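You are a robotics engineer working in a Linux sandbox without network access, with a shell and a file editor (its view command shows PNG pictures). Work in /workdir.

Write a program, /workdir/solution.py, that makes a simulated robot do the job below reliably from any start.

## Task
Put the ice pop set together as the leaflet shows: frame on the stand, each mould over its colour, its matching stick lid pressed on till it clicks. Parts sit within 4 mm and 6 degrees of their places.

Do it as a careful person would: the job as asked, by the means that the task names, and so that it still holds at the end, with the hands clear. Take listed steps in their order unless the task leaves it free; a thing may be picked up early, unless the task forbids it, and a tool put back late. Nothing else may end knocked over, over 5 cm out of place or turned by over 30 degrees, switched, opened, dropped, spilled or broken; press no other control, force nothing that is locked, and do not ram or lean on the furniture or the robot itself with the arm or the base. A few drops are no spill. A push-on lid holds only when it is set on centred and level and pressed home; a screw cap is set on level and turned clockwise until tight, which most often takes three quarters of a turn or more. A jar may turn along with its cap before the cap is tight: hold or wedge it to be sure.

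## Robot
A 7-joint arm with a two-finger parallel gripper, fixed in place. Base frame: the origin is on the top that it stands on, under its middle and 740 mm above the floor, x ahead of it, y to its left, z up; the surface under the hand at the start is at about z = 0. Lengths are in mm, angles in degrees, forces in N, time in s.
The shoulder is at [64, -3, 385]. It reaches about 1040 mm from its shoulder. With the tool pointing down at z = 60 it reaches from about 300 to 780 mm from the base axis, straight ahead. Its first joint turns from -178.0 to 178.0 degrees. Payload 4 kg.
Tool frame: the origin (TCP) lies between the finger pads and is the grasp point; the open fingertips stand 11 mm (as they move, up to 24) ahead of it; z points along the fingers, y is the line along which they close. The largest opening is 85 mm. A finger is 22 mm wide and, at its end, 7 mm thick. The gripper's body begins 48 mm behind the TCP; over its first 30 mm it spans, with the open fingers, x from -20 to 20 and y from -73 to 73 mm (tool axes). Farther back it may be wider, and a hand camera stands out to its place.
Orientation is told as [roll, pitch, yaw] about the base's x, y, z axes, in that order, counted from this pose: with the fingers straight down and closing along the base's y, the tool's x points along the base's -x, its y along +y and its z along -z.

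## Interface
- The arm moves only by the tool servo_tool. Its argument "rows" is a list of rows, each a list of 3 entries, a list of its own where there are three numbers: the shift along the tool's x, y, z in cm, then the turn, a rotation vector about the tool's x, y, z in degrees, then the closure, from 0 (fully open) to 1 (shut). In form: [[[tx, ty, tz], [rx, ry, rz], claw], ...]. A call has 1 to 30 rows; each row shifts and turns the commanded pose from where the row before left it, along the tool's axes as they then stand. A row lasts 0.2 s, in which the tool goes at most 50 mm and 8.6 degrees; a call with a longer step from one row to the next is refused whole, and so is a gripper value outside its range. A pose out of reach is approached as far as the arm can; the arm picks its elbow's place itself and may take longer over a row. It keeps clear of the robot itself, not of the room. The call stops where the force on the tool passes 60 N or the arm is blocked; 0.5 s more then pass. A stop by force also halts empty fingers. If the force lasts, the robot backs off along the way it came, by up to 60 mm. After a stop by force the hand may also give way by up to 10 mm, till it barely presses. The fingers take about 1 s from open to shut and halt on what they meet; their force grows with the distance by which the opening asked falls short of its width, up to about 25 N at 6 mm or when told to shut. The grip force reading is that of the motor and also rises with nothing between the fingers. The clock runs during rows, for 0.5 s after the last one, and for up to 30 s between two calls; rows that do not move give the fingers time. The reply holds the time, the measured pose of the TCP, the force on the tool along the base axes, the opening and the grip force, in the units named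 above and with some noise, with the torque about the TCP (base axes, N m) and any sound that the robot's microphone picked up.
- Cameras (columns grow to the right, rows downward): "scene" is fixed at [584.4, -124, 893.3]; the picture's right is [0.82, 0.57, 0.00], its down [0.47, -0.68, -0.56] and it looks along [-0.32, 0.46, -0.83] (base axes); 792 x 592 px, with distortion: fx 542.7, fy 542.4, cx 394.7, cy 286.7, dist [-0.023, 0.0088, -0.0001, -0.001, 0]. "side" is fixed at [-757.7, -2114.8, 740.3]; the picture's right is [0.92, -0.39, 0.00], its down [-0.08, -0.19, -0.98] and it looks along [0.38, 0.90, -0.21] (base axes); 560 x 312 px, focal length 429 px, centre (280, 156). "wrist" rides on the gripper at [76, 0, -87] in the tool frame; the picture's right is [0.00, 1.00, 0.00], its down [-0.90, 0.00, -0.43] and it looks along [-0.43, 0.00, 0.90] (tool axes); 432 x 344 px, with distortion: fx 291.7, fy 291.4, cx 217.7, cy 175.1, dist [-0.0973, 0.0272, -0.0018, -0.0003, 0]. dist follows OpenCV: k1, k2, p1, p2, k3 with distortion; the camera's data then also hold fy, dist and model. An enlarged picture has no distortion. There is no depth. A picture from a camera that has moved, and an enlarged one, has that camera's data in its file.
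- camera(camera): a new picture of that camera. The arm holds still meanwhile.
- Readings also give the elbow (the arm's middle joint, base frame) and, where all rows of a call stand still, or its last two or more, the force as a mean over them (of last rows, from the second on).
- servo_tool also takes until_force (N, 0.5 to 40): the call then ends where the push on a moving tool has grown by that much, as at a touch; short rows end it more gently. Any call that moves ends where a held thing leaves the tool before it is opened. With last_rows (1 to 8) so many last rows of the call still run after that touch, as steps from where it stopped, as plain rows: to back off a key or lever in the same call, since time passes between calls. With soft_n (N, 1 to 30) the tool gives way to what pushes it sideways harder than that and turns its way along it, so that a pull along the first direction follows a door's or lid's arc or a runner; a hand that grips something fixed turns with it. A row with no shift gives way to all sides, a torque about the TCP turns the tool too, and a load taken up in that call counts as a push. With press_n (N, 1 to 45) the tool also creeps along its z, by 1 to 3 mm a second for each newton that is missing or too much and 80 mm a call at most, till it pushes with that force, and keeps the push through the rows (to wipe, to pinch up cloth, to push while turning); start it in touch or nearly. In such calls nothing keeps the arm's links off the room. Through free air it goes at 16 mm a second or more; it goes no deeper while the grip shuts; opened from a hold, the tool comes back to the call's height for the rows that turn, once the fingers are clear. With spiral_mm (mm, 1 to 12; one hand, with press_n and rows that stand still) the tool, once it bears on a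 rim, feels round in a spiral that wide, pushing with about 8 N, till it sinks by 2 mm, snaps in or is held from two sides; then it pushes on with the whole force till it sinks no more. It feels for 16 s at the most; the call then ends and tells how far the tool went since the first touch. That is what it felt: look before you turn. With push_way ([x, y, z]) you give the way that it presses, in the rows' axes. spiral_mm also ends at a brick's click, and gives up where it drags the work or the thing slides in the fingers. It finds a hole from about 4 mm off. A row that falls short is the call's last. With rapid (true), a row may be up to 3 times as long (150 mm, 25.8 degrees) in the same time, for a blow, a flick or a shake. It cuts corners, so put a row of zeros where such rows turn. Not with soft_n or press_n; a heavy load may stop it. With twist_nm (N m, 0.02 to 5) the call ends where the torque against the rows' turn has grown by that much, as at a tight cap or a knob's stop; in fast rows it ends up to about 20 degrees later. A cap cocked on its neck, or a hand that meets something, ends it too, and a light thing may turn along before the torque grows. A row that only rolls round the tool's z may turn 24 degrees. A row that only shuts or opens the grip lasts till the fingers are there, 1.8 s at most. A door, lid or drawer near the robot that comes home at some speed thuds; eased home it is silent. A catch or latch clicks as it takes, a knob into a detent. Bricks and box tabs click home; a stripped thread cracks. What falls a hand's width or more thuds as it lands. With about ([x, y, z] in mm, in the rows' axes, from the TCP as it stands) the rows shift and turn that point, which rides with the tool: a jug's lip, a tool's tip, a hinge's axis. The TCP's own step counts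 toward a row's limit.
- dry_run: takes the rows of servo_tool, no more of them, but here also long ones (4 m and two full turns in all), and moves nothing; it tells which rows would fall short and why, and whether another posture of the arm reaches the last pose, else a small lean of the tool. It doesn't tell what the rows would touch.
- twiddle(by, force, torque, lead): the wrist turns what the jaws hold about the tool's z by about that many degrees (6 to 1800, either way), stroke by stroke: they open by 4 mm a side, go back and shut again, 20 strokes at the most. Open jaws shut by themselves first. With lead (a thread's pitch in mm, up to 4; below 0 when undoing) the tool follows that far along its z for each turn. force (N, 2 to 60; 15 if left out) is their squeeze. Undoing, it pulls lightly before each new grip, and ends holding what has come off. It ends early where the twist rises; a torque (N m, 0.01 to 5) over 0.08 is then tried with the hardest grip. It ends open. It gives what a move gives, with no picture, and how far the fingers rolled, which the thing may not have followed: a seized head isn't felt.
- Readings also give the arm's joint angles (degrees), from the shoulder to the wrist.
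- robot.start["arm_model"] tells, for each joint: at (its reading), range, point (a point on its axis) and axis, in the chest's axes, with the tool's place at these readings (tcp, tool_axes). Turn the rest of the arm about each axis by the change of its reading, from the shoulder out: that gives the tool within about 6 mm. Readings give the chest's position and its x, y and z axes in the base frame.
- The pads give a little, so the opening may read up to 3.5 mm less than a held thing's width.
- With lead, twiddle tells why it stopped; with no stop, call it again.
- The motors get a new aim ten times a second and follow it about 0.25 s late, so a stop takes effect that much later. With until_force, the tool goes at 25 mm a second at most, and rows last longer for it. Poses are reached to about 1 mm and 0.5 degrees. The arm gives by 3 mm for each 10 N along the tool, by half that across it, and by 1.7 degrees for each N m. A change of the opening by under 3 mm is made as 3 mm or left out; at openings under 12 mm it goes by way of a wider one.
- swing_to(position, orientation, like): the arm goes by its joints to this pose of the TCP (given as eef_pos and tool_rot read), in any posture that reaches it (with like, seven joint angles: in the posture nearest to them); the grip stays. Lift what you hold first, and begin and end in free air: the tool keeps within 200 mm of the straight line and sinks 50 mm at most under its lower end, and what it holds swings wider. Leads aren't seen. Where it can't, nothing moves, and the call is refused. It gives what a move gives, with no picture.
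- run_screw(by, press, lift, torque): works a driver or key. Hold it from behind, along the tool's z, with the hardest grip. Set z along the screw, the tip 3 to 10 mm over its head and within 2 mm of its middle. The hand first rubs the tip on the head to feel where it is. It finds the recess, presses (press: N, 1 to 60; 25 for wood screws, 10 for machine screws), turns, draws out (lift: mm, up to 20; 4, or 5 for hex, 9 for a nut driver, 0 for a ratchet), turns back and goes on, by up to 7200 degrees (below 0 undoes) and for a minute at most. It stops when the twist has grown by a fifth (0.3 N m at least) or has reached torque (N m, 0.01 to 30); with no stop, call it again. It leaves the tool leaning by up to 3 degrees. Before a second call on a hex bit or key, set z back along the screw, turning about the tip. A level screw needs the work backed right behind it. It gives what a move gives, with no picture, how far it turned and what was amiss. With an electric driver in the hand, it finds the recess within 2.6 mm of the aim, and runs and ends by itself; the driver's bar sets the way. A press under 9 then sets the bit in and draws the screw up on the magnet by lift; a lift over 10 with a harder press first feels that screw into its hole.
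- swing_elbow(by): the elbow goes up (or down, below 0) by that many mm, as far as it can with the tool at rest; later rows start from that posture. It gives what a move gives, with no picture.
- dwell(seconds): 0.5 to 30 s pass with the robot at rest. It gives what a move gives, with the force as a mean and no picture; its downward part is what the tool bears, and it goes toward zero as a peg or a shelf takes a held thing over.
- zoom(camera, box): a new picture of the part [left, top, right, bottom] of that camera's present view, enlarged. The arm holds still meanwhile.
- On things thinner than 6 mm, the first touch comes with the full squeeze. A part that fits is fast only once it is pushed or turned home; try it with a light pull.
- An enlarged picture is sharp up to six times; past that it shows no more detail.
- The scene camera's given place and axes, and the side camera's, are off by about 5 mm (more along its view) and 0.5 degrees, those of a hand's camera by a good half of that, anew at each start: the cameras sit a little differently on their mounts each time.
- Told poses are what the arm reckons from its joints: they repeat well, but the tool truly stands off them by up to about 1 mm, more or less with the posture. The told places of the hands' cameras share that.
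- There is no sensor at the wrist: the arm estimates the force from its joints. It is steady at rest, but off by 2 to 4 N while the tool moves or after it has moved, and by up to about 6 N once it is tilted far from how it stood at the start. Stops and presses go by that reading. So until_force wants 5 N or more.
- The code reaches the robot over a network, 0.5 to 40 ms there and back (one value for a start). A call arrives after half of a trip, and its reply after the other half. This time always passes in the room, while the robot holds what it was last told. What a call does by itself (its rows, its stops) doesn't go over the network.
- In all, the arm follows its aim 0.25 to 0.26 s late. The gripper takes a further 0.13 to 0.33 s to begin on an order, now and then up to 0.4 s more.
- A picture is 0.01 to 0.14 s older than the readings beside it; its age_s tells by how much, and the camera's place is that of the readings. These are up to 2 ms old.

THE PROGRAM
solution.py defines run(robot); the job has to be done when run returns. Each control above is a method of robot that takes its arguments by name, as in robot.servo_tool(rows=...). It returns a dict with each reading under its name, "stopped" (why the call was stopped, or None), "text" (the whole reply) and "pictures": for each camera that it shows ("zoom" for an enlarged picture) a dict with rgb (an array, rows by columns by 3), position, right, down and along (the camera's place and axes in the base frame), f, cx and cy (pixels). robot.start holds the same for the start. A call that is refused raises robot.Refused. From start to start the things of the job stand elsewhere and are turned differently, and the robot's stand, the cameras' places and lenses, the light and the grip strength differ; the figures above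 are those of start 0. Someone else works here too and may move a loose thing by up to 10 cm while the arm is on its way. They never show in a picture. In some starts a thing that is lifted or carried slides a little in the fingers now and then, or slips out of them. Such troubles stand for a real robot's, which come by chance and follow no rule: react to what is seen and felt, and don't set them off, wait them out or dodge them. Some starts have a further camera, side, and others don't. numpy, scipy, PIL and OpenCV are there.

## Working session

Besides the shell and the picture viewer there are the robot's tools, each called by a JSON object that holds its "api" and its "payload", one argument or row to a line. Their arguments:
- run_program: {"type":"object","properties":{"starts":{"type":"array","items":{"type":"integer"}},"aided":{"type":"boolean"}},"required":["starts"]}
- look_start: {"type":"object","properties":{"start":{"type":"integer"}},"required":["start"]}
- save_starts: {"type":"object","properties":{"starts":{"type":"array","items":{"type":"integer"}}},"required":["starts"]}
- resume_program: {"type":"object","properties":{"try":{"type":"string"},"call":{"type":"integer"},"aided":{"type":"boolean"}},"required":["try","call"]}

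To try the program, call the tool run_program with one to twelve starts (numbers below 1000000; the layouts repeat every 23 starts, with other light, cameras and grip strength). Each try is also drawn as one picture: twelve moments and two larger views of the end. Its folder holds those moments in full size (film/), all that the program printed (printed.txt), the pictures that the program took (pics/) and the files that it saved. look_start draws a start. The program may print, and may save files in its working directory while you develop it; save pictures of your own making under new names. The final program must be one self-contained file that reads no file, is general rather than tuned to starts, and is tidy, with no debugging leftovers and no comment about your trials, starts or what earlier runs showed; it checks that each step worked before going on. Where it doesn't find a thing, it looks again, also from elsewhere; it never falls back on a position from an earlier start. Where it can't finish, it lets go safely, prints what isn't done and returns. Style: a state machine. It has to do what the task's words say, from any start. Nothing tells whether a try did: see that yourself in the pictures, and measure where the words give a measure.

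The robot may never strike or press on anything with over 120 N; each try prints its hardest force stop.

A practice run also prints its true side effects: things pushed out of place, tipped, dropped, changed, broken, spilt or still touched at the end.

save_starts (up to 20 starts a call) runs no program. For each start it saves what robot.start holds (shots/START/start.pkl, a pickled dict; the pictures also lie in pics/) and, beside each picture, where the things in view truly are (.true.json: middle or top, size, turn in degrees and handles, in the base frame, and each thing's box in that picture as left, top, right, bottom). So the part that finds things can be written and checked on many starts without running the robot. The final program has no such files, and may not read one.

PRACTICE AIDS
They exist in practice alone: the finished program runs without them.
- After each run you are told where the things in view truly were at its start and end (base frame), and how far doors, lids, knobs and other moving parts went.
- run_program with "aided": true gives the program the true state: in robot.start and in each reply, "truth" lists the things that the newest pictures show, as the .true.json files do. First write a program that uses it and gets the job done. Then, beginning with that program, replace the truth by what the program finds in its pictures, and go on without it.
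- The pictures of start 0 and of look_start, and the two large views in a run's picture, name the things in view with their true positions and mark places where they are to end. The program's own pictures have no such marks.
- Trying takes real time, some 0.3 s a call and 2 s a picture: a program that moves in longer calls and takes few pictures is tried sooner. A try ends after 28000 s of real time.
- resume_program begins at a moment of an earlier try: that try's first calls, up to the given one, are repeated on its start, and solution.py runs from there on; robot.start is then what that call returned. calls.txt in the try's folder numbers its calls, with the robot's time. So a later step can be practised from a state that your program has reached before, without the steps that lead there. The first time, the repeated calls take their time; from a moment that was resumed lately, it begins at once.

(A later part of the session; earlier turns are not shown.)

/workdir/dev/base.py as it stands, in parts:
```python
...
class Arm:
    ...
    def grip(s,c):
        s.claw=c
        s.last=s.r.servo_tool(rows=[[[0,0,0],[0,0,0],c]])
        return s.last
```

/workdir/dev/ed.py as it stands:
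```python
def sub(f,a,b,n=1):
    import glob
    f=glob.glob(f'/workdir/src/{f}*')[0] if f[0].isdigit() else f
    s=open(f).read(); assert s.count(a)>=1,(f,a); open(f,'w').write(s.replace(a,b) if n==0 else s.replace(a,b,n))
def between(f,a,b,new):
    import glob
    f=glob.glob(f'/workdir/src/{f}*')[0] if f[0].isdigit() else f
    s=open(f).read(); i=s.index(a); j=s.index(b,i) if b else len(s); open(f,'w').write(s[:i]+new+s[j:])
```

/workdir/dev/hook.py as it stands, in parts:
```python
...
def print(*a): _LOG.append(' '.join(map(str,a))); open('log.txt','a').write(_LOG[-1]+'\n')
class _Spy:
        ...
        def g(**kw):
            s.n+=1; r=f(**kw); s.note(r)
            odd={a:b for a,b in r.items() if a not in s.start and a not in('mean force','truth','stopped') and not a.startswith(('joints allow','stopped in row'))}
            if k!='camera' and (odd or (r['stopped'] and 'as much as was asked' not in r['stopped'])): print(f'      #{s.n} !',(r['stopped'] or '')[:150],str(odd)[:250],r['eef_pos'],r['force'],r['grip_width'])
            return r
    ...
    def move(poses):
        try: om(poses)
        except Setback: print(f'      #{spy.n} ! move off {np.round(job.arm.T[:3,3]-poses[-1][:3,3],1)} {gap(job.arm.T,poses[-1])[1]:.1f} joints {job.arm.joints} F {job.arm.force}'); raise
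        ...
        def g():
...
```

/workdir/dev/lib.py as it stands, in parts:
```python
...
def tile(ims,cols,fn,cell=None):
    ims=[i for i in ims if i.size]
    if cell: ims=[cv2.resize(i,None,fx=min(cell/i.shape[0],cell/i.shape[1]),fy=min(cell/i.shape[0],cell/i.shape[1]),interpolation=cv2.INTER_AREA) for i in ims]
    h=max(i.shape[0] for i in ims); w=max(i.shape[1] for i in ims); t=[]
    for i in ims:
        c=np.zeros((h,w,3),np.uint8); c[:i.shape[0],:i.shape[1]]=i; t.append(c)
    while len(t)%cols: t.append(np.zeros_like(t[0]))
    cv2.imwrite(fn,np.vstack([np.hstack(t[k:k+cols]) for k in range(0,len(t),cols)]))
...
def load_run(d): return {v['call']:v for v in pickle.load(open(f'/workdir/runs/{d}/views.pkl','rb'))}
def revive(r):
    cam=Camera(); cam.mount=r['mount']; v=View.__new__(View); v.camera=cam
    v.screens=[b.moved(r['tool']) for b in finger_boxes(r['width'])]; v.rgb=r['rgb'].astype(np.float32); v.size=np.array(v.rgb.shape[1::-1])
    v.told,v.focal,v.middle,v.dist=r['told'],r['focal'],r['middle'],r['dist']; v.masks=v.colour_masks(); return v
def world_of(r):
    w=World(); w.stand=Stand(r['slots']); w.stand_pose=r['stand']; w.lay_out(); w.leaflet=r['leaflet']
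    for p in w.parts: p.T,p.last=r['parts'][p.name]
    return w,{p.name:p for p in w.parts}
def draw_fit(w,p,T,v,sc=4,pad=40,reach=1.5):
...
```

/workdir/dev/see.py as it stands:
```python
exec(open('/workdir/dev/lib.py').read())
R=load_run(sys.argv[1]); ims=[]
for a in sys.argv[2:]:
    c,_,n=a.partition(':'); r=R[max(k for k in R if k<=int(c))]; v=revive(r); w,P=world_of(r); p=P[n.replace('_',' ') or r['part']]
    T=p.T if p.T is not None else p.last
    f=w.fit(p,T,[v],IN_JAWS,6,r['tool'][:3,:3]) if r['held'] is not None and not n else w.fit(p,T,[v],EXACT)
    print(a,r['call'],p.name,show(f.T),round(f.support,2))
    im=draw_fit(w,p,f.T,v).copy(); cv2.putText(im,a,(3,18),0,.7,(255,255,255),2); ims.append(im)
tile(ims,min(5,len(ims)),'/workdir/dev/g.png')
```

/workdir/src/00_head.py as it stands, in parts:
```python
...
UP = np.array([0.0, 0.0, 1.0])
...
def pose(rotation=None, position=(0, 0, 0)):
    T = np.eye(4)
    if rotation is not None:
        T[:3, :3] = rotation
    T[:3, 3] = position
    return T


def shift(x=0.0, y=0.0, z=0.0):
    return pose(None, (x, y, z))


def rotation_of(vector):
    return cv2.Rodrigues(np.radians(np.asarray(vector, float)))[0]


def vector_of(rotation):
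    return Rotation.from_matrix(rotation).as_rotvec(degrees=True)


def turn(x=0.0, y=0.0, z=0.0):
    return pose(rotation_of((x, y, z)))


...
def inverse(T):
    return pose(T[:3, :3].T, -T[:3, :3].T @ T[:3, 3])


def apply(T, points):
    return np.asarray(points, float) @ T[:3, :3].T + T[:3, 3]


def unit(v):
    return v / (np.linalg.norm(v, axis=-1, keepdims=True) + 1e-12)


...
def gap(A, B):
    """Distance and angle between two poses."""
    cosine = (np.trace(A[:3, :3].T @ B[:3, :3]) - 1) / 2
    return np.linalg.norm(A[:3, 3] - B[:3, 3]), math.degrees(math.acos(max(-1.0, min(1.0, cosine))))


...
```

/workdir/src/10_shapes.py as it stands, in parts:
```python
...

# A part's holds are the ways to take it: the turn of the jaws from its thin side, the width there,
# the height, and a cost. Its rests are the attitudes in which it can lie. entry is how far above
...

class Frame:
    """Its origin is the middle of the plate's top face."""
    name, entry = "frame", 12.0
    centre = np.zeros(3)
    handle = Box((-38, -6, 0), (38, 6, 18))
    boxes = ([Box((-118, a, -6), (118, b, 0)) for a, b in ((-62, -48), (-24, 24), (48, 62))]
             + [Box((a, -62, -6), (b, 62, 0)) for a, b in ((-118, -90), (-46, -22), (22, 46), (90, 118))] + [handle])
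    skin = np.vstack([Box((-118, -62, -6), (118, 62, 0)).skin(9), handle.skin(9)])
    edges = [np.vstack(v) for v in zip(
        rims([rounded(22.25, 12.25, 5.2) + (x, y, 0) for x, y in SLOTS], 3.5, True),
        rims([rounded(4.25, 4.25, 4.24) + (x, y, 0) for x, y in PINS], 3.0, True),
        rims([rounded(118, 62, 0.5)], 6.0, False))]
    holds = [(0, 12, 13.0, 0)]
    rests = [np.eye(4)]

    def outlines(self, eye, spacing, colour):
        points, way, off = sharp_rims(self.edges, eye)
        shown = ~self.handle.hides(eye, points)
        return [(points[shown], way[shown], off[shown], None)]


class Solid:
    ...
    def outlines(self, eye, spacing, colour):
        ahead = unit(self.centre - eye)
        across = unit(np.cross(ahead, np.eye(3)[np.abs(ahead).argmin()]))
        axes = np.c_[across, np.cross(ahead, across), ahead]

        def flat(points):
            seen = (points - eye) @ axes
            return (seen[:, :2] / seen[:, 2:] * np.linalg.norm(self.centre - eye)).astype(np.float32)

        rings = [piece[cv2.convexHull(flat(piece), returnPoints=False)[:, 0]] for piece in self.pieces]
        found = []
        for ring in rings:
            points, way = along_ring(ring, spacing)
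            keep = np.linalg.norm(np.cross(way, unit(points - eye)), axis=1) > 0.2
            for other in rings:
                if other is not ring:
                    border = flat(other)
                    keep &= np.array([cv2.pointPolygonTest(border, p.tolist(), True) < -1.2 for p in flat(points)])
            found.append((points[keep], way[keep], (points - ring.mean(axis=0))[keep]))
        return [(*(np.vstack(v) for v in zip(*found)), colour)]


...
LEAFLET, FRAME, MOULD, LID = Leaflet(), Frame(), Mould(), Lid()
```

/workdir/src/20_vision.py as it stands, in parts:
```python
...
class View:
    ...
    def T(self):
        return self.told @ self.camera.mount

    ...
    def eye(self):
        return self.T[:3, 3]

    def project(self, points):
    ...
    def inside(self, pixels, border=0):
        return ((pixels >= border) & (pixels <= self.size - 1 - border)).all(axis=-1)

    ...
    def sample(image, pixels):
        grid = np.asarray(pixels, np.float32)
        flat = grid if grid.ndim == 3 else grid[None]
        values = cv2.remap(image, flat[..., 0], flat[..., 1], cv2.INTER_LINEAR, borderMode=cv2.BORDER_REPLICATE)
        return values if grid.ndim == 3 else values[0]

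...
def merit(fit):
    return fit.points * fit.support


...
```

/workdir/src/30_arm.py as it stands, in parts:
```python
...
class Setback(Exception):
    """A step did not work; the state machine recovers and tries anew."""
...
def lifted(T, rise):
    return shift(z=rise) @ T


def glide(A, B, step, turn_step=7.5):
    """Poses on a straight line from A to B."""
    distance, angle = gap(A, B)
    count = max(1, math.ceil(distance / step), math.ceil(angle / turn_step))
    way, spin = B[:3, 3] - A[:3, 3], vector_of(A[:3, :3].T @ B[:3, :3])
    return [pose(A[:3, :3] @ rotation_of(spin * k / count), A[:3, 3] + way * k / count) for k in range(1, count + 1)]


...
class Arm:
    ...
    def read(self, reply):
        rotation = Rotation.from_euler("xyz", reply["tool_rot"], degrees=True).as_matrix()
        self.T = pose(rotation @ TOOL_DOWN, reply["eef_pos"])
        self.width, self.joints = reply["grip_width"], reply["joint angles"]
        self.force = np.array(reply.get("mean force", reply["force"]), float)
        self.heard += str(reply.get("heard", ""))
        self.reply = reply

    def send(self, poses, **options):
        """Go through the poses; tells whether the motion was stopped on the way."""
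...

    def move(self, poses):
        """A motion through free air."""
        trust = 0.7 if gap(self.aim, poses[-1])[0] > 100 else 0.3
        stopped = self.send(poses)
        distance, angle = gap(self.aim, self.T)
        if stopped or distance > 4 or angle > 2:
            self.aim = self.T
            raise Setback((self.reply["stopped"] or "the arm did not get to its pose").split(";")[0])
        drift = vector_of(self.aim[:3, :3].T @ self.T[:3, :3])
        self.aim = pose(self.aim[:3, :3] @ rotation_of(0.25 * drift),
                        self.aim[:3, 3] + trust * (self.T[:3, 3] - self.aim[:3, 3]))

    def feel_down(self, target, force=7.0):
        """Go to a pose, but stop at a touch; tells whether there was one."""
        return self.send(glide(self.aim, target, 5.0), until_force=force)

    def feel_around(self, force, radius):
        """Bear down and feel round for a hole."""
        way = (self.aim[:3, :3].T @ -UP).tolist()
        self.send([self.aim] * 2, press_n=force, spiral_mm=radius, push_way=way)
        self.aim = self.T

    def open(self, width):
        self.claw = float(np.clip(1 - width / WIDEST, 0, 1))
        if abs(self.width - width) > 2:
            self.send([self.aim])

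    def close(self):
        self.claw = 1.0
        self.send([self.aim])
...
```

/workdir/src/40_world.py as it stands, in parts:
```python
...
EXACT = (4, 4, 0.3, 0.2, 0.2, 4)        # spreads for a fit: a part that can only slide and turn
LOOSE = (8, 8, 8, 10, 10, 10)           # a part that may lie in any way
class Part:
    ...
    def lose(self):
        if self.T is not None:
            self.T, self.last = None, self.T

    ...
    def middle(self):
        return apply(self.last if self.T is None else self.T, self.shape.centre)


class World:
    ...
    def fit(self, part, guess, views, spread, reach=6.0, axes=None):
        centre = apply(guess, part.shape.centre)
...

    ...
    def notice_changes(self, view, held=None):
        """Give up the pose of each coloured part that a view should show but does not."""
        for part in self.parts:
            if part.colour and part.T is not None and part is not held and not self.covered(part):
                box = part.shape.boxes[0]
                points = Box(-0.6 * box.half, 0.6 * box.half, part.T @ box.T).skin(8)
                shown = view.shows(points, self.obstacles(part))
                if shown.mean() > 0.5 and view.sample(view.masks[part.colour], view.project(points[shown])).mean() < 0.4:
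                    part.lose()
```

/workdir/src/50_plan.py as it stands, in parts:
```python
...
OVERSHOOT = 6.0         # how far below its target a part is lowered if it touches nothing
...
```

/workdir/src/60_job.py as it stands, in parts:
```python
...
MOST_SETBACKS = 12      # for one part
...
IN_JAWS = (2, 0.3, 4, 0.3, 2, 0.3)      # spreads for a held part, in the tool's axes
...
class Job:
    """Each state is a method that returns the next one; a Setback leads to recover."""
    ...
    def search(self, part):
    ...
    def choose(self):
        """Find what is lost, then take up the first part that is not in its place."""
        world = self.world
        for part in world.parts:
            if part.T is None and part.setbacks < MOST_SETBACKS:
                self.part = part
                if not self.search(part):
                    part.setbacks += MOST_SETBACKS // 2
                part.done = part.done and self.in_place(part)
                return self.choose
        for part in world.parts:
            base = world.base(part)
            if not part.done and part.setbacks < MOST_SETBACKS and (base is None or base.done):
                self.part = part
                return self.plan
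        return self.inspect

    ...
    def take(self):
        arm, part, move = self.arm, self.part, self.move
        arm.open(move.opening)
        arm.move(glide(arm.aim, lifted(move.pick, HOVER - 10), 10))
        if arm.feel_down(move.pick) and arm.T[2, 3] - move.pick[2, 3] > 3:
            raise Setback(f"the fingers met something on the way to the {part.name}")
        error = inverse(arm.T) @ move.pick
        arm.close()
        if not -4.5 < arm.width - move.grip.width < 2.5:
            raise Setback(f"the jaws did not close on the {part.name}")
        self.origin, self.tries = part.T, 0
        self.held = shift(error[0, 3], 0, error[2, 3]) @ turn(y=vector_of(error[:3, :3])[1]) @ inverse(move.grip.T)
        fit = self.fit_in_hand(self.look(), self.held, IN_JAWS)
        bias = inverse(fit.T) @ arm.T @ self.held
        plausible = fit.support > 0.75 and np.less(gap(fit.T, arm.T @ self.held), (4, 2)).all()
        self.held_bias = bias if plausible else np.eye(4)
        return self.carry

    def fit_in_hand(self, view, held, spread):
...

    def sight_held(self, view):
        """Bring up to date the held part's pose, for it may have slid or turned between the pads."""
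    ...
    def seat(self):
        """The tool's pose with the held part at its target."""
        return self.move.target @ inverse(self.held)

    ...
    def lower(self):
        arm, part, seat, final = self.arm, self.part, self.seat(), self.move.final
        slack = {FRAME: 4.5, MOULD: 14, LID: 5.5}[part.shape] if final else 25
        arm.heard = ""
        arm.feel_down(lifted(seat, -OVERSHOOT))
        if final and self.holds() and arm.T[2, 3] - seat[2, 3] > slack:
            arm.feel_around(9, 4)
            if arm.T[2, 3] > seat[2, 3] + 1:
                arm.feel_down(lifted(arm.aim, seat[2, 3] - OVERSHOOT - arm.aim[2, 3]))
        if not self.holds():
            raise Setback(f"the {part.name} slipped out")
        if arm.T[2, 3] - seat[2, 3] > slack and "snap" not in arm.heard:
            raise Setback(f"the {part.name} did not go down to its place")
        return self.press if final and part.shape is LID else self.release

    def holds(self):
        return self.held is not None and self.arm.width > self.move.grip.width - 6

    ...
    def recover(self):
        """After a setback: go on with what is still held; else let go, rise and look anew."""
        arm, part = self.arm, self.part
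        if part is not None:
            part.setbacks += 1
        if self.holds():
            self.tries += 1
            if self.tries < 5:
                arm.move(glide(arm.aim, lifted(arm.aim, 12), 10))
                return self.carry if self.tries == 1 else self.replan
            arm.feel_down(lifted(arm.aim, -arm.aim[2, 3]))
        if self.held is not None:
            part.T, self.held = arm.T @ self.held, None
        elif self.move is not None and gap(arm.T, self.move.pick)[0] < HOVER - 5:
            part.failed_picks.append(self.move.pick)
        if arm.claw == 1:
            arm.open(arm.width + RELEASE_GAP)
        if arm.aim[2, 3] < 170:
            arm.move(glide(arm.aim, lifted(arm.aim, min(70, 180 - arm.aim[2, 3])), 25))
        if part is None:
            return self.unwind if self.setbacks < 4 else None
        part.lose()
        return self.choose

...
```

View /workdir/dev/g2.png

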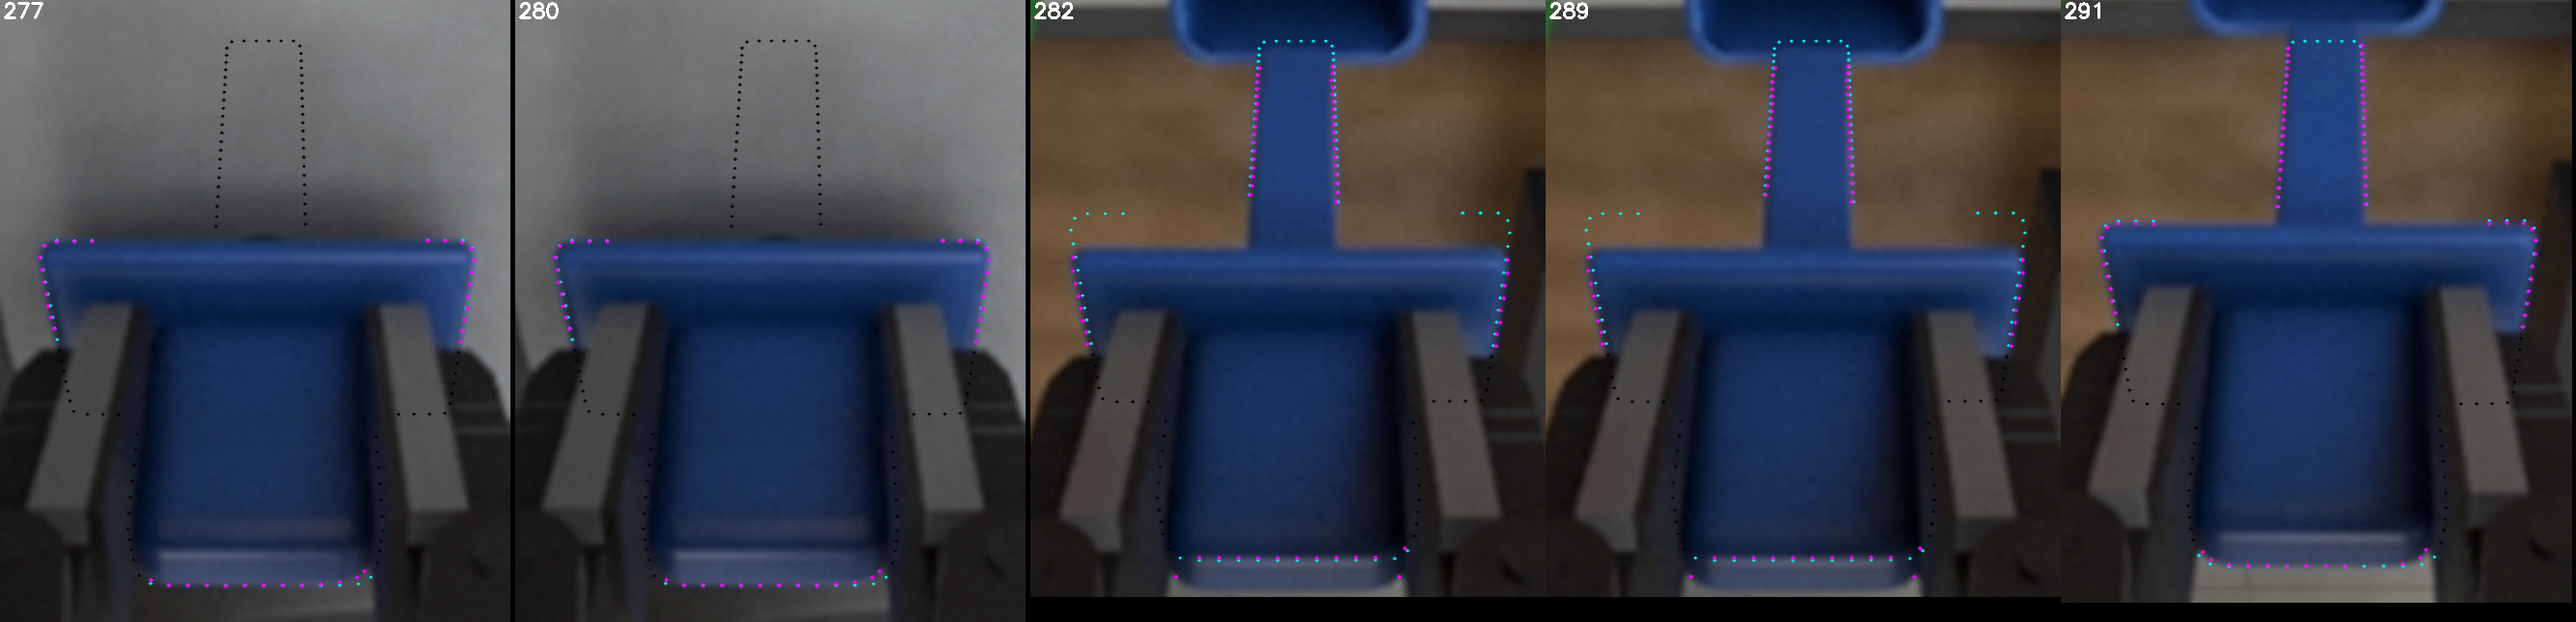

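View /workdir/dev/g.png

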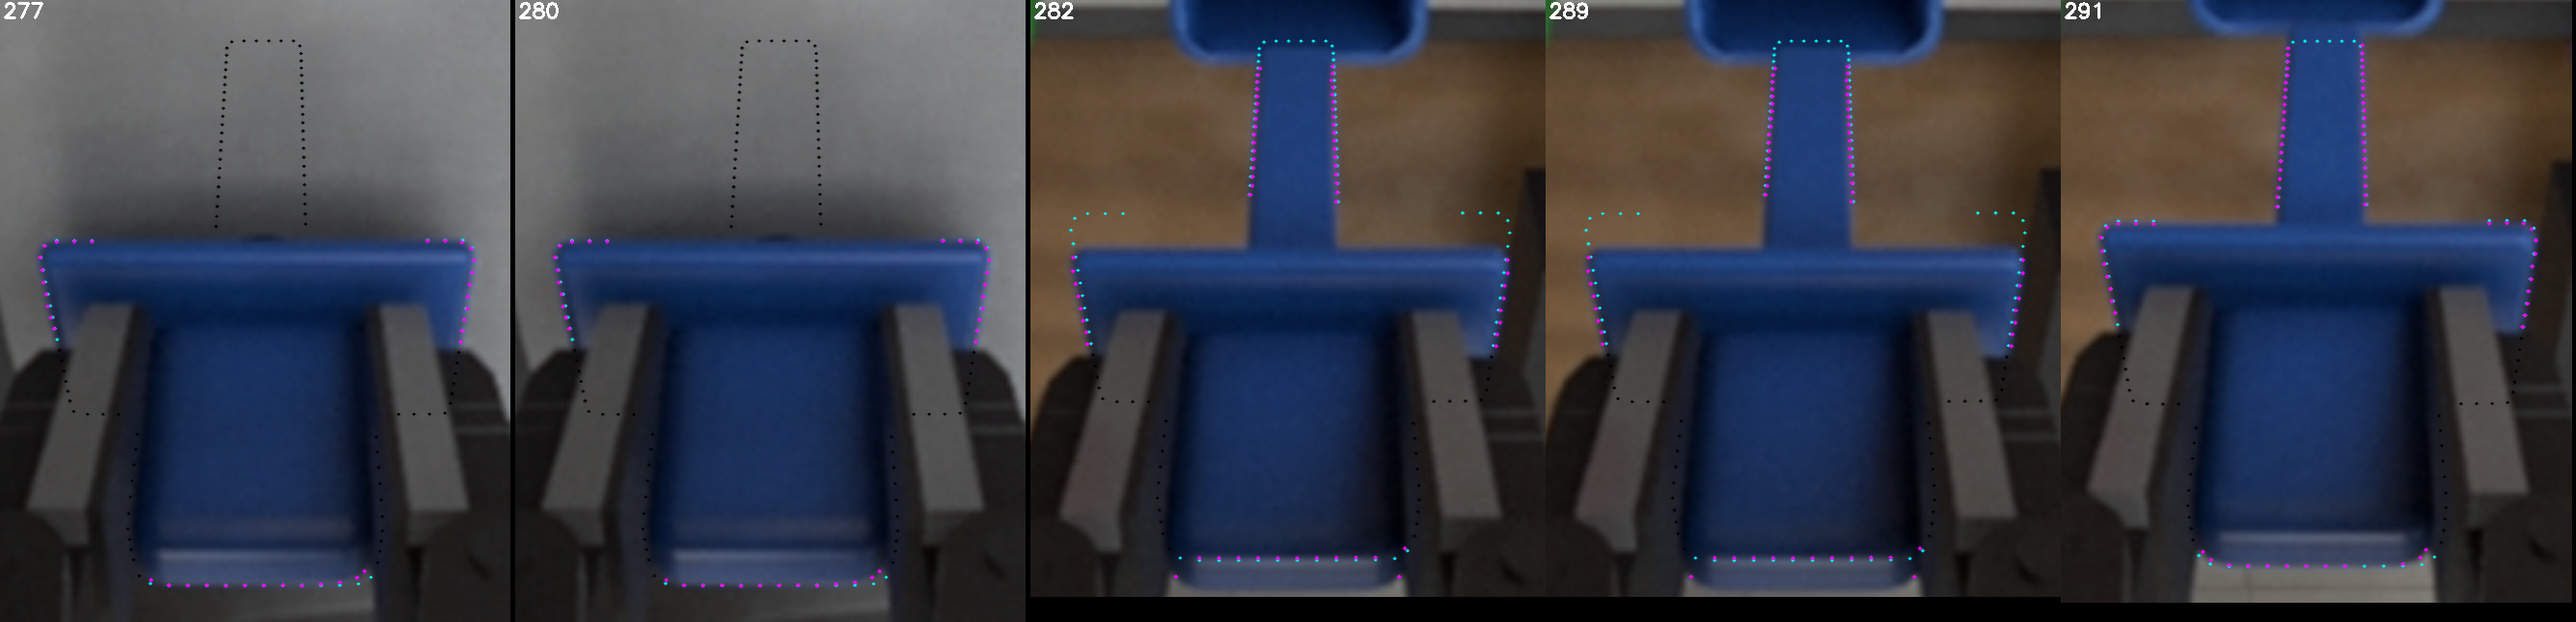

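```bash
cd /workdir && cat dev/t3.py; cat > dev/t9.py <<'E'
# in-hand accuracy over runs: replay take + carry fits, compare to truth
exec(open('/workdir/dev/lib.py').read())
import os
from multiprocessing import Pool
def nm(p): return 'white frame' if p.colour is None else p.colour+(' pop mould' if p.shape is MOULD else ' stick lid')
class A: pass
def one(d):
    R=load_run(d); out=[]; calls=sorted(R); job=Job.__new__(Job); job.arm=A(); prev=None
    for c in calls:
        r=R[c]
        if r['held'] is None: prev=None; continue
        w,P=world_of(r); p=P[r['part']]; v=revive(r); job.world,job.part=w,p; job.arm.T,job.arm.width=r['tool'],r['width']
        job.move=A(); job.move.grip=A(); job.move.grip.firm=abs((r['tool']@r['held'])[2,2])>.95
        if prev is None:
            job.held=r['held']; f=job.fit_in_hand(v,job.held,IN_JAWS); bias=inverse(f.T)@r['tool']@job.held
            ok=f.support>.75 and np.less(gap(f.T,r['tool']@job.held),(4,2)).all(); job.held_bias=bias if ok else np.eye(4); prev=f; continue
        job.sight_held(v); t=r['truth'].get(nm(p))
        if t and job.move.grip.firm:
            e=apply(p.T,{FRAME:(0,0,6),MOULD:(0,0,42.5),LID:(0,0,-14)}[p.shape])-t['centre']
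            ex=unit(r['tool'][:3,0]*(1,1,0)); out.append((d,c,p.shape.name,round(r['width']),e@ex,e@np.cross(UP,ex),e[2],prev.support))
    return out
if __name__=='__main__':
    ds=[os.path.basename(x) for a in sys.argv[1:] for x in sorted(glob.glob(f'/workdir/runs/{a}*'))]
    res=sum(Pool(os.cpu_count()).map(one,ds),[])
    for key in sorted({r[2:4] for r in res}):
        e=np.array([r[4:] for r in res if r[2:4]==key]); print(key,len(e),'mean',e.mean(0).round(2),'sd',e.std(0).round(2),'max',np.abs(e).max(0).round(1))
    for r in res:
        if max(map(abs,r[4:6]))>1.9: print(r[:4],np.round(r[4:],1))
E
nproc; time python dev/t9.py 010 011
python - <<'E'
exec(open('/workdir/dev/ed.py').read())
sub('10','True) < -1.2 for','True) < -0.05 for')
E
time python dev/t9.py 010 011
```

```text
exec(open('/workdir/dev/lib.py').read())
np.set_printoptions(suppress=True,linewidth=200)
def nm(p): return 'white frame' if p.colour is None else p.colour+(' pop mould' if p.shape is MOULD else ' stick lid')
def err(r,p,T):
    c=apply(T,{FRAME:(0,0,6),MOULD:(0,0,42.5),LID:(0,0,-14)}[p.shape]); t=r['truth'].get(nm(p))
    return f"{np.round(c-t['centre'],1)} t{angle_between(T[:3,2],UP):.1f}/{t['tilt']}" if t else '?'
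R=load_run(sys.argv[1]); ims=[]
calls=[max(k for k in R if k<=int(c)) for c in sys.argv[2:]] or [k for k in R if R[k]['held'] is not None]
for c in calls:
    r=R[c]; v=revive(r); w,P=world_of(r); p=P[r['part']]; tool=r['tool']; held=r['held']
    def fit(h,s,reach=6): return w.fit(p,tool@h,[v],s,reach,tool[:3,:3])
    b=fit(held,IN_JAWS); t0=time.time()
    pinch=shift(z=fingertip(r['width'])-8)
    G=[shift(z=z)@pinch@turn(y=a)@inverse(pinch)@held for a in range(-60,61,15) for z in(-8,0,8)]
    F=sorted((fit(g,(6,.3,6,.3,8,.3)) for g in G),key=lambda f:-f.points*f.support)
    print(c,p.name,f'narrow {b.support:.2f}/{b.points:.0f} {err(r,p,b.T)} | ',' | '.join(f'{f.support:.2f}/{f.points:.0f} {err(r,p,f.T)}' for f in F[:2]),f'{time.time()-t0:.1f}s')
    ims.append(draw_fit(w,p,F[0].T,v,3).copy())
tile(ims[:12],min(6,len(ims)),'/workdir/dev/g.png',380)
2
('frame', 12) 23 mean [ 0.34 -0.05 -0.01  0.96] sd [0.73 0.5  0.35 0.01] max [1.8 1.2 0.7 1. ]
('lid', 12) 122 mean [0.15 0.02 0.2  0.91] sd [0.84 0.35 0.78 0.04] max [2.6 0.9 3.4 1. ]
('lid', 26) 18 mean [ 0.87 -0.02  0.36  0.92] sd [1.21 0.43 0.67 0.03] max [5.  0.9 1.6 1. ]
('mould', 23) 11 mean [-0.4  -0.1  -0.12  0.89] sd [1.13 0.41 0.76 0.04] max [2.3 0.9 1.8 0.9]
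('mould', 24) 116 mean [-0.31 -0.05  0.21  0.9 ] sd [1.01 0.42 0.7  0.05] max [5.  1.1 1.9 1. ]
('mould', 42) 1 mean [-0.97 -0.7  -5.95  0.7 ] sd [0. 0. 0. 0.] max [1.  0.7 6.  0.7]
('mould', 44) 26 mean [-0.32 -0.15  0.03  0.89] sd [0.82 0.58 0.86 0.05] max [2.4 1.5 1.7 1. ]
('010_start1', 134, 'mould', 24) [-2.2  0.1 -0.1  0.9]
('010_start12', 133, 'mould', 24) [-2.6 -0.1 -1.3  0.8]
('010_start18', 119, 'mould', 23) [-2.3 -0.3 -0.3  0.9]
('010_start7', 134, 'mould', 24) [-3.9 -0.7 -0.5  0.9]
('010_start7', 143, 'mould', 24) [-5.  -1.  -0.5  0.9]
('010_start7', 177, 'lid', 12) [-2.6 -0.4 -1.9  0.9]
('011_start16', 103, 'mould', 24) [-1.9  0.3  0.3  1. ]
('011_start17', 53, 'mould', 44) [-2.4  0.  -0.4  0.9]
('011_start202', 69, 'mould', 24) [ 2.1  0.6 -0.8  0.8]
('011_start202', 281, 'lid', 26) [ 5.   0.4 -1.4  0.9]
('011_start202', 312, 'lid', 12) [2.3 0.4 0.7 0.9]
('011_start3', 86, 'mould', 24) [2.1 0.3 1.8 0.9]
('011_start3', 213, 'lid', 12) [-2.5 -0.2 -1.   0.9]
('frame', 12) 23 mean [ 0.34 -0.05 -0.01  0.96] sd [0.73 0.5  0.35 0.01] max [1.8 1.2 0.7 1. ]
('lid', 12) 122 mean [0.12 0.02 0.19 0.91] sd [0.87 0.35 0.79 0.04] max [2.6 0.9 3.4 1. ]
('lid', 26) 18 mean [ 0.68 -0.02  0.4   0.93] sd [0.73 0.43 0.55 0.02] max [1.9 0.9 1.6 1. ]
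('mould', 23) 11 mean [-0.4  -0.1  -0.12  0.89] sd [1.13 0.41 0.76 0.04] max [2.3 0.9 1.8 0.9]
('mould', 24) 116 mean [-0.31 -0.05  0.21  0.9 ] sd [1.01 0.42 0.7  0.05] max [5.  1.1 1.9 1. ]
('mould', 42) 1 mean [-0.97 -0.7  -5.95  0.7 ] sd [0. 0. 0. 0.] max [1.  0.7 6.  0.7]
('mould', 44) 26 mean [-0.32 -0.15  0.03  0.89] sd [0.82 0.58 0.86 0.05] max [2.4 1.5 1.7 1. ]
('010_start1', 134, 'mould', 24) [-2.2  0.1 -0.1  0.9]
('010_start12', 133, 'mould', 24) [-2.6 -0.1 -1.3  0.8]
('010_start18', 119, 'mould', 23) [-2.3 -0.3 -0.3  0.9]
('010_start18', 229, 'lid', 12) [-2.6  0.6 -0.5  1. ]
('010_start7', 134, 'mould', 24) [-3.9 -0.7 -0.5  0.9]
('010_start7', 143, 'mould', 24) [-5.  -1.  -0.5  0.9]
('010_start7', 177, 'lid', 12) [-2.6 -0.4 -2.   0.9]
('011_start16', 103, 'mould', 24) [-1.9  0.3  0.3  1. ]
('011_start17', 53, 'mould', 44) [-2.4  0.  -0.4  0.9]
('011_start17', 234, 'lid', 26) [ 1.9 -0.3  1.6  0.9]
('011_start202', 69, 'mould', 24) [ 2.1  0.6 -0.8  0.8]
('011_start202', 312, 'lid', 12) [2.3 0.4 0.7 0.9]
('011_start3', 86, 'mould', 24) [2.1 0.3 1.8 0.9]
('011_start3', 213, 'lid', 12) [-2.5 -0.2 -1.   0.9]
real	0m16.522s
user	0m29.328s
sys	0m0.856s

real	0m13.777s
user	0m24.322s
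sys	0m0.638s
```

```bash
cd /workdir && python dev/see.py 010_start7 130 134 143; grep -A14 "plan .* blue mould" runs/010_start7/log.txt | head -20 | cut -c1-200; cp dev/g.png dev/g2.png; cat > /tmp/a.py <<'E'
exec(open('/workdir/dev/lib.py').read())
R=load_run('011_start6'); r=R[28]; w,P=world_of(r); p=P['blue mould']; T=p.T; ims=[]
F=T@shift(z=85)@turn(x=180)
for c in (11,13,15,17,19,21,23,25,110):
    v=revive(R[c])
    if not v.inside(v.project(p.middle())): continue
    fs=[w.fit(p,g,[v],LOOSE,4) for g in (T,F)]
    print(c,[(round(f.points),round(f.support,2)) for f in fs])
    ims.append(draw_fit(w,p,T,v).copy())
tile(ims,5,'/workdir/dev/g.png',450)
E
python /tmp/a.py
```

```text
130 130 blue mould [498.5 680.6  13. ] yaw 33.4 axis [ 0.063 -0.004  0.998] 0.92
134 134 blue mould [239.7 372.9  74.8] yaw 89.8 axis [ 0.    -0.007  1.   ] 0.97
143 143 blue mould [238.7 369.6  78.7] yaw 89.8 axis [0.005 0.008 1.   ] 0.97
21 [(57, np.float64(0.82)), (19, np.float64(0.95))]
23 [(67, np.float64(0.77)), (55, np.float64(0.98))]
25 [(53, np.float64(0.84)), (67, np.float64(0.97))]
110 [(101, np.float64(0.76)), (122, np.float64(0.92))]
```

View /workdir/dev/g2.png

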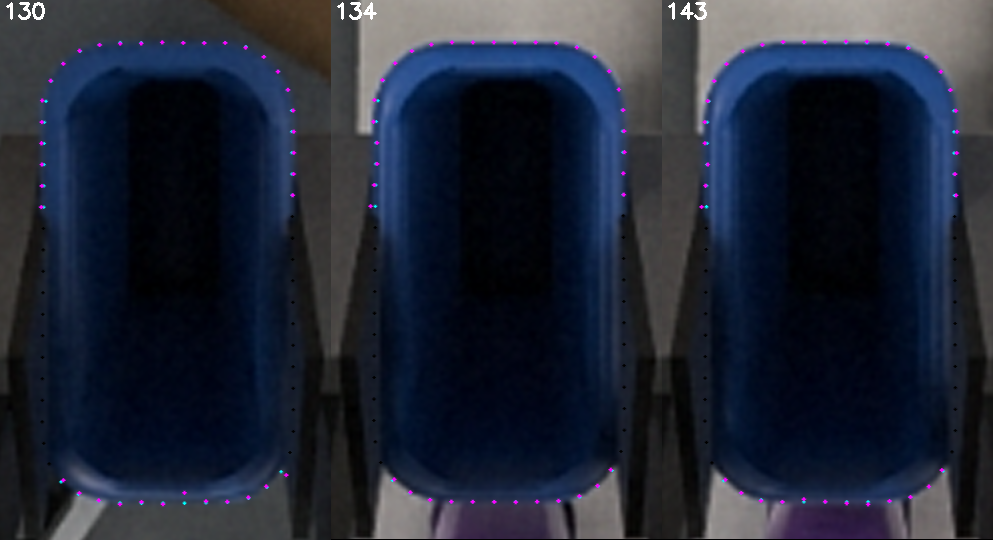

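View /workdir/dev/g.png

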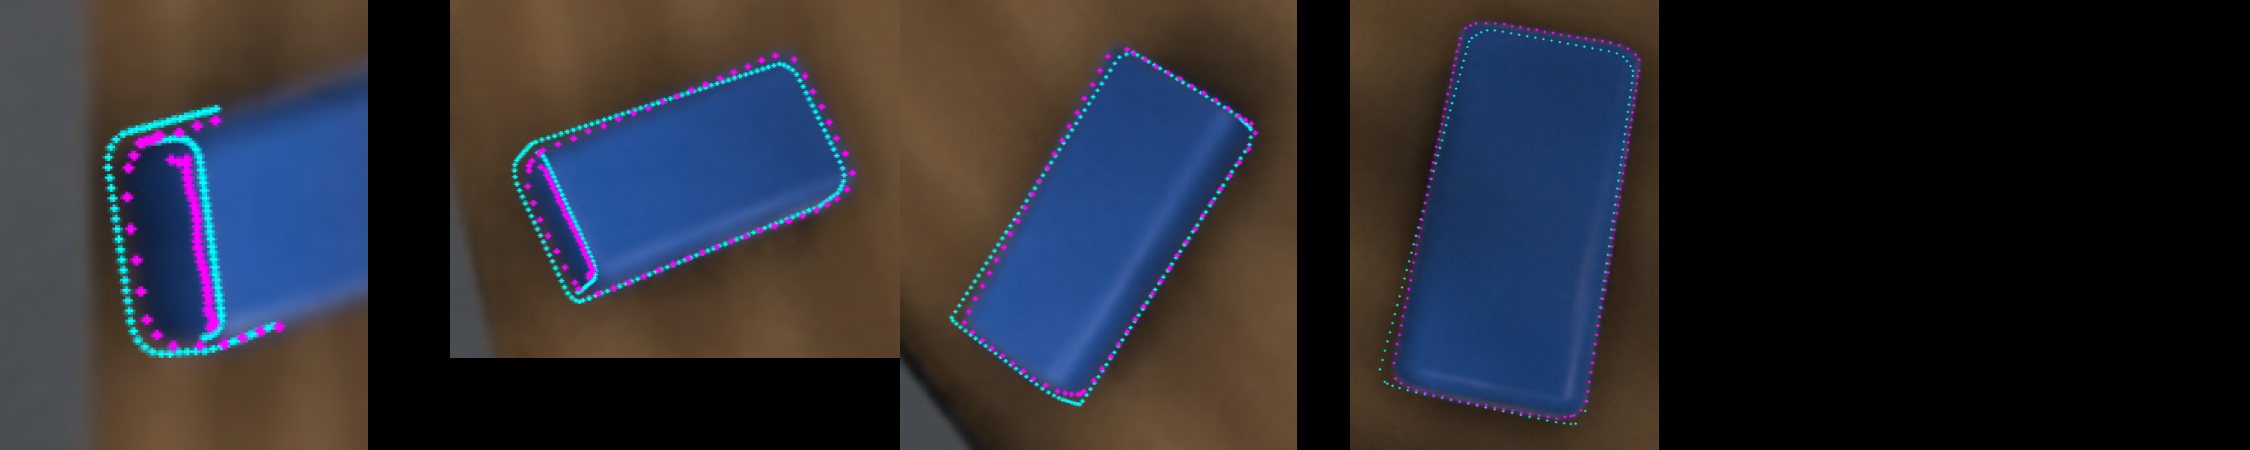

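```bash
cd /workdir && cat dev/t8.py; cat > dev/t10.py <<'E'
# end decision of moulds in survey views: support and merit of right vs flipped
exec(open('/workdir/dev/lib.py').read())
import os
from multiprocessing import Pool
def one(d):
    R=load_run(d); calls=sorted(R); first=next(c for c in calls if R[c]['part']); r=R[first]; w,P=world_of(r)
    views=[revive(R[c]) for c in calls if c<first][-8:]; out=[]
    for p in w.moulds.values():
        if p.T is None: continue
        a,b=[w.fit(p,g,views,LOOSE,4) for g in (p.T,p.T@shift(z=85)@turn(x=180))]
        out.append((round(a.support-b.support,2),round(a.support,2),round(merit(a)/merit(b),2),d,p.name,round(p.T[2,2],1)))
    return out
if __name__=='__main__':
    ds=[os.path.basename(x) for a in sys.argv[1:] for x in sorted(glob.glob(f'/workdir/runs/{a}*'))]
    ds=[d for d in ds if d!='010_start13']
    res=sorted(sum(Pool(2).map(one,ds),[]))
    for r in res[:10]+[r for r in res if r[5]<.5]: print(*r)
E
python dev/t10.py 010 011
```

```text
exec(open('/workdir/dev/lib.py').read())
np.set_printoptions(suppress=True,linewidth=200,precision=1)
import os
def nm(p): return 'white frame' if p.colour is None else p.colour+(' pop mould' if p.shape is MOULD else ' stick lid')
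for d in sys.argv[1:]:
    R=load_run(d); K=sorted(R); k0=next(i for i,k in enumerate(K) if R[k]['part']); V=[revive(R[k]) for k in K[k0-8:k0]]
    w,P=world_of(R[K[k0]]); out=[]; t0=time.time()
    for p in w.parts: p.T=p.last=None
    for p in (w.frame,*w.lids.values(),*w.moulds.values()):
        w.recognise(p,V[2:4] if p is w.frame else V)
        if p.T is None: out.append(p.name+' LOST'); continue
        t=next(R[k] for k in K[k0-8:] if nm(p) in R[k]['truth'])['truth'][nm(p)]
        e=apply(p.T,{FRAME:(0,0,6),MOULD:(0,0,42.5),LID:(0,0,-14)}[p.shape])-t['centre']; ti=angle_between(p.T[:3,2],UP)
        if abs(e).max()>2.5 or abs(ti-t['tilt'])>1: out.append(f'{p.name} {e} t{ti:.1f}')
    print(d,f'{time.time()-t0:.0f}s',out,flush=True)
-0.15 0.79 1.14 011_start6 blue mould 0.0
-0.12 0.73 2.7 011_start202 purple mould 1.0
-0.04 0.7 2.07 011_start20 purple mould 1.0
-0.04 0.81 2.41 010_start21 purple mould 1.0
-0.03 0.79 2.7 010_start18 purple mould 1.0
-0.02 0.73 2.8 011_start20 green mould 1.0
-0.02 0.85 2.58 011_start3 orange mould 1.0
-0.02 0.88 2.71 011_start16 green mould 1.0
-0.01 0.89 2.59 011_start13 yellow mould 1.0
0.0 0.79 2.81 011_start17 green mould 1.0
-0.15 0.79 1.14 011_start6 blue mould 0.0
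0.07 0.87 1.08 011_start202 green mould 0.0
0.12 0.89 1.25 010_start21 red mould 0.0
0.13 0.91 1.05 010_start10 green mould 0.0
0.13 0.94 1.09 010_start10 blue mould 0.0
0.14 0.91 1.15 010_start18 green mould 0.0
0.15 0.79 1.18 010_start1 red mould 0.0
0.18 0.93 1.46 010_start19 yellow mould 0.0
0.18 0.94 1.44 011_start101 blue mould 0.0
0.2 0.96 1.23 011_start101 yellow mould 0.0
```

```bash
cd /workdir && python - <<'E'
exec(open('/workdir/dev/ed.py').read())
sub('20','return fit.points * fit.support\n','return fit.points * fit.support ** 3\n')
# A: confirm a loss with the outline
sub('40','''                if shown.mean() > 0.5 and view.sample(view.masks[part.colour], view.project(points[shown])).mean() < 0.4:
                    part.lose()
''','''                pale = shown.mean() > 0.5 and view.sample(view.masks[part.colour], view.project(points[shown])).mean() < 0.4
                if pale and self.fit(part, part.T, [view], EXACT).support < 0.6:
                    part.lose()
''')
sub('60','''                if not self.search(part):
                    part.setbacks += MOST_SETBACKS // 2
''','''                part.setbacks += 0.25 if self.search(part) else MOST_SETBACKS / 2
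''')
# B, C
between('30','    def move(self, poses):','    def feel_around','''    def move(self, poses):
        """A motion through free air."""
        trust = 0.7 if gap(self.aim, poses[-1])[0] > 100 else 0.3
        stopped = self.send(poses)
        if not stopped and not self.has_arrived():
            stopped = self.send([self.aim] * 3)
        if stopped or not self.has_arrived():
            self.aim = self.T
            raise Setback((self.reply["stopped"] or "the arm did not get to its pose").split(";")[0])
        drift = vector_of(self.aim[:3, :3].T @ self.T[:3, :3])
        self.aim = pose(self.aim[:3, :3] @ rotation_of(0.25 * drift),
                        self.aim[:3, 3] + trust * (self.T[:3, 3] - self.aim[:3, 3]))

    def has_arrived(self):
        return np.less(gap(self.aim, self.T), (4, 2)).all()

    def feel_down(self, target, slack):
        """Go down to a pose until a touch; tells whether the tool came within slack of its height.

        The force reading may deceive, so an early touch counts only if the tool stops there twice.
        """
        touch = math.inf
        while self.send(glide(self.aim, target, 5.0), until_force=7) and self.T[2, 3] - target[2, 3] > slack:
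            if self.T[2, 3] > touch - 1.5 or "left the tool" in self.reply["stopped"]:
                return False
            touch = self.T[2, 3]
        return True

''')
sub('60','''        if arm.feel_down(move.pick) and arm.T[2, 3] - move.pick[2, 3] > 3:
''','''        if not arm.feel_down(move.pick, 3):
''')
between('60','        arm.heard = ""\n','    def holds','''        bottom, arm.heard = lifted(seat, -OVERSHOOT), ""
        down = arm.feel_down(bottom, slack + OVERSHOOT)
        if final and not down and self.holds():
            arm.feel_around(9, 4)
            down = arm.T[2, 3] < seat[2, 3] + 1
            down = down or arm.feel_down(lifted(arm.aim, bottom[2, 3] - arm.aim[2, 3]), slack + OVERSHOOT)
        if not self.holds():
            raise Setback(f"the {part.name} slipped out")
        if not down and "snap" not in arm.heard:
            raise Setback(f"the {part.name} did not go down to its place")
        return self.press if final and part.shape is LID else self.release

''')
sub('60','arm.feel_down(lifted(arm.aim, -arm.aim[2, 3]))','arm.feel_down(lifted(arm.aim, -arm.aim[2, 3]), 0)')
sub('60','self.arm.width > self.move.grip.width - 6','self.arm.width > max(self.move.grip.width - 6, 1.2)')
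# F: holds as poses
between('10',"# A part's holds",'class Frame','''def hold(width, cost, attitude=0, height=0.0):
    """A way to take a part: where the jaws meet it, with y along their line and z towards the hand."""
    return width, cost, turn(z=attitude) @ shift(z=height) if np.isscalar(attitude) else attitude


# A part's rests are the attitudes in which it can lie. entry is how far above its place it is clear
# of what receives it.

''')
E
grep -n "holds" src/*.py
```

```text
src/10_shapes.py:107:    holds = [(0, 12, 13.0, 0)]
src/10_shapes.py:151:    holds = [(0, 24, 72.5, 0), (90, 44, 72.5, 14), (0, 23, 45, 30), (90, 43, 45, 30), (0, 22, 20, 36), (90, 42, 20, 36)]
src/10_shapes.py:170:    holds = [(0, 12, 16.0, 0), (90, 26, 16.0, 12), (0, 12, 24.0, 20), (90, 26, 24.0, 26), (90, 50, 2.0, 45), (0, 30, 2.0, 45)]
src/50_plan.py:34:    for (across, width, height, cost), lean, depth in itertools.product(shape.holds, leans, (11.5, 9, 6.5, 4, 1.5)):
src/60_job.py:317:        if final and not down and self.holds():
src/60_job.py:321:        if not self.holds():
src/60_job.py:327:    def holds(self):
src/60_job.py:367:        if self.holds():
```

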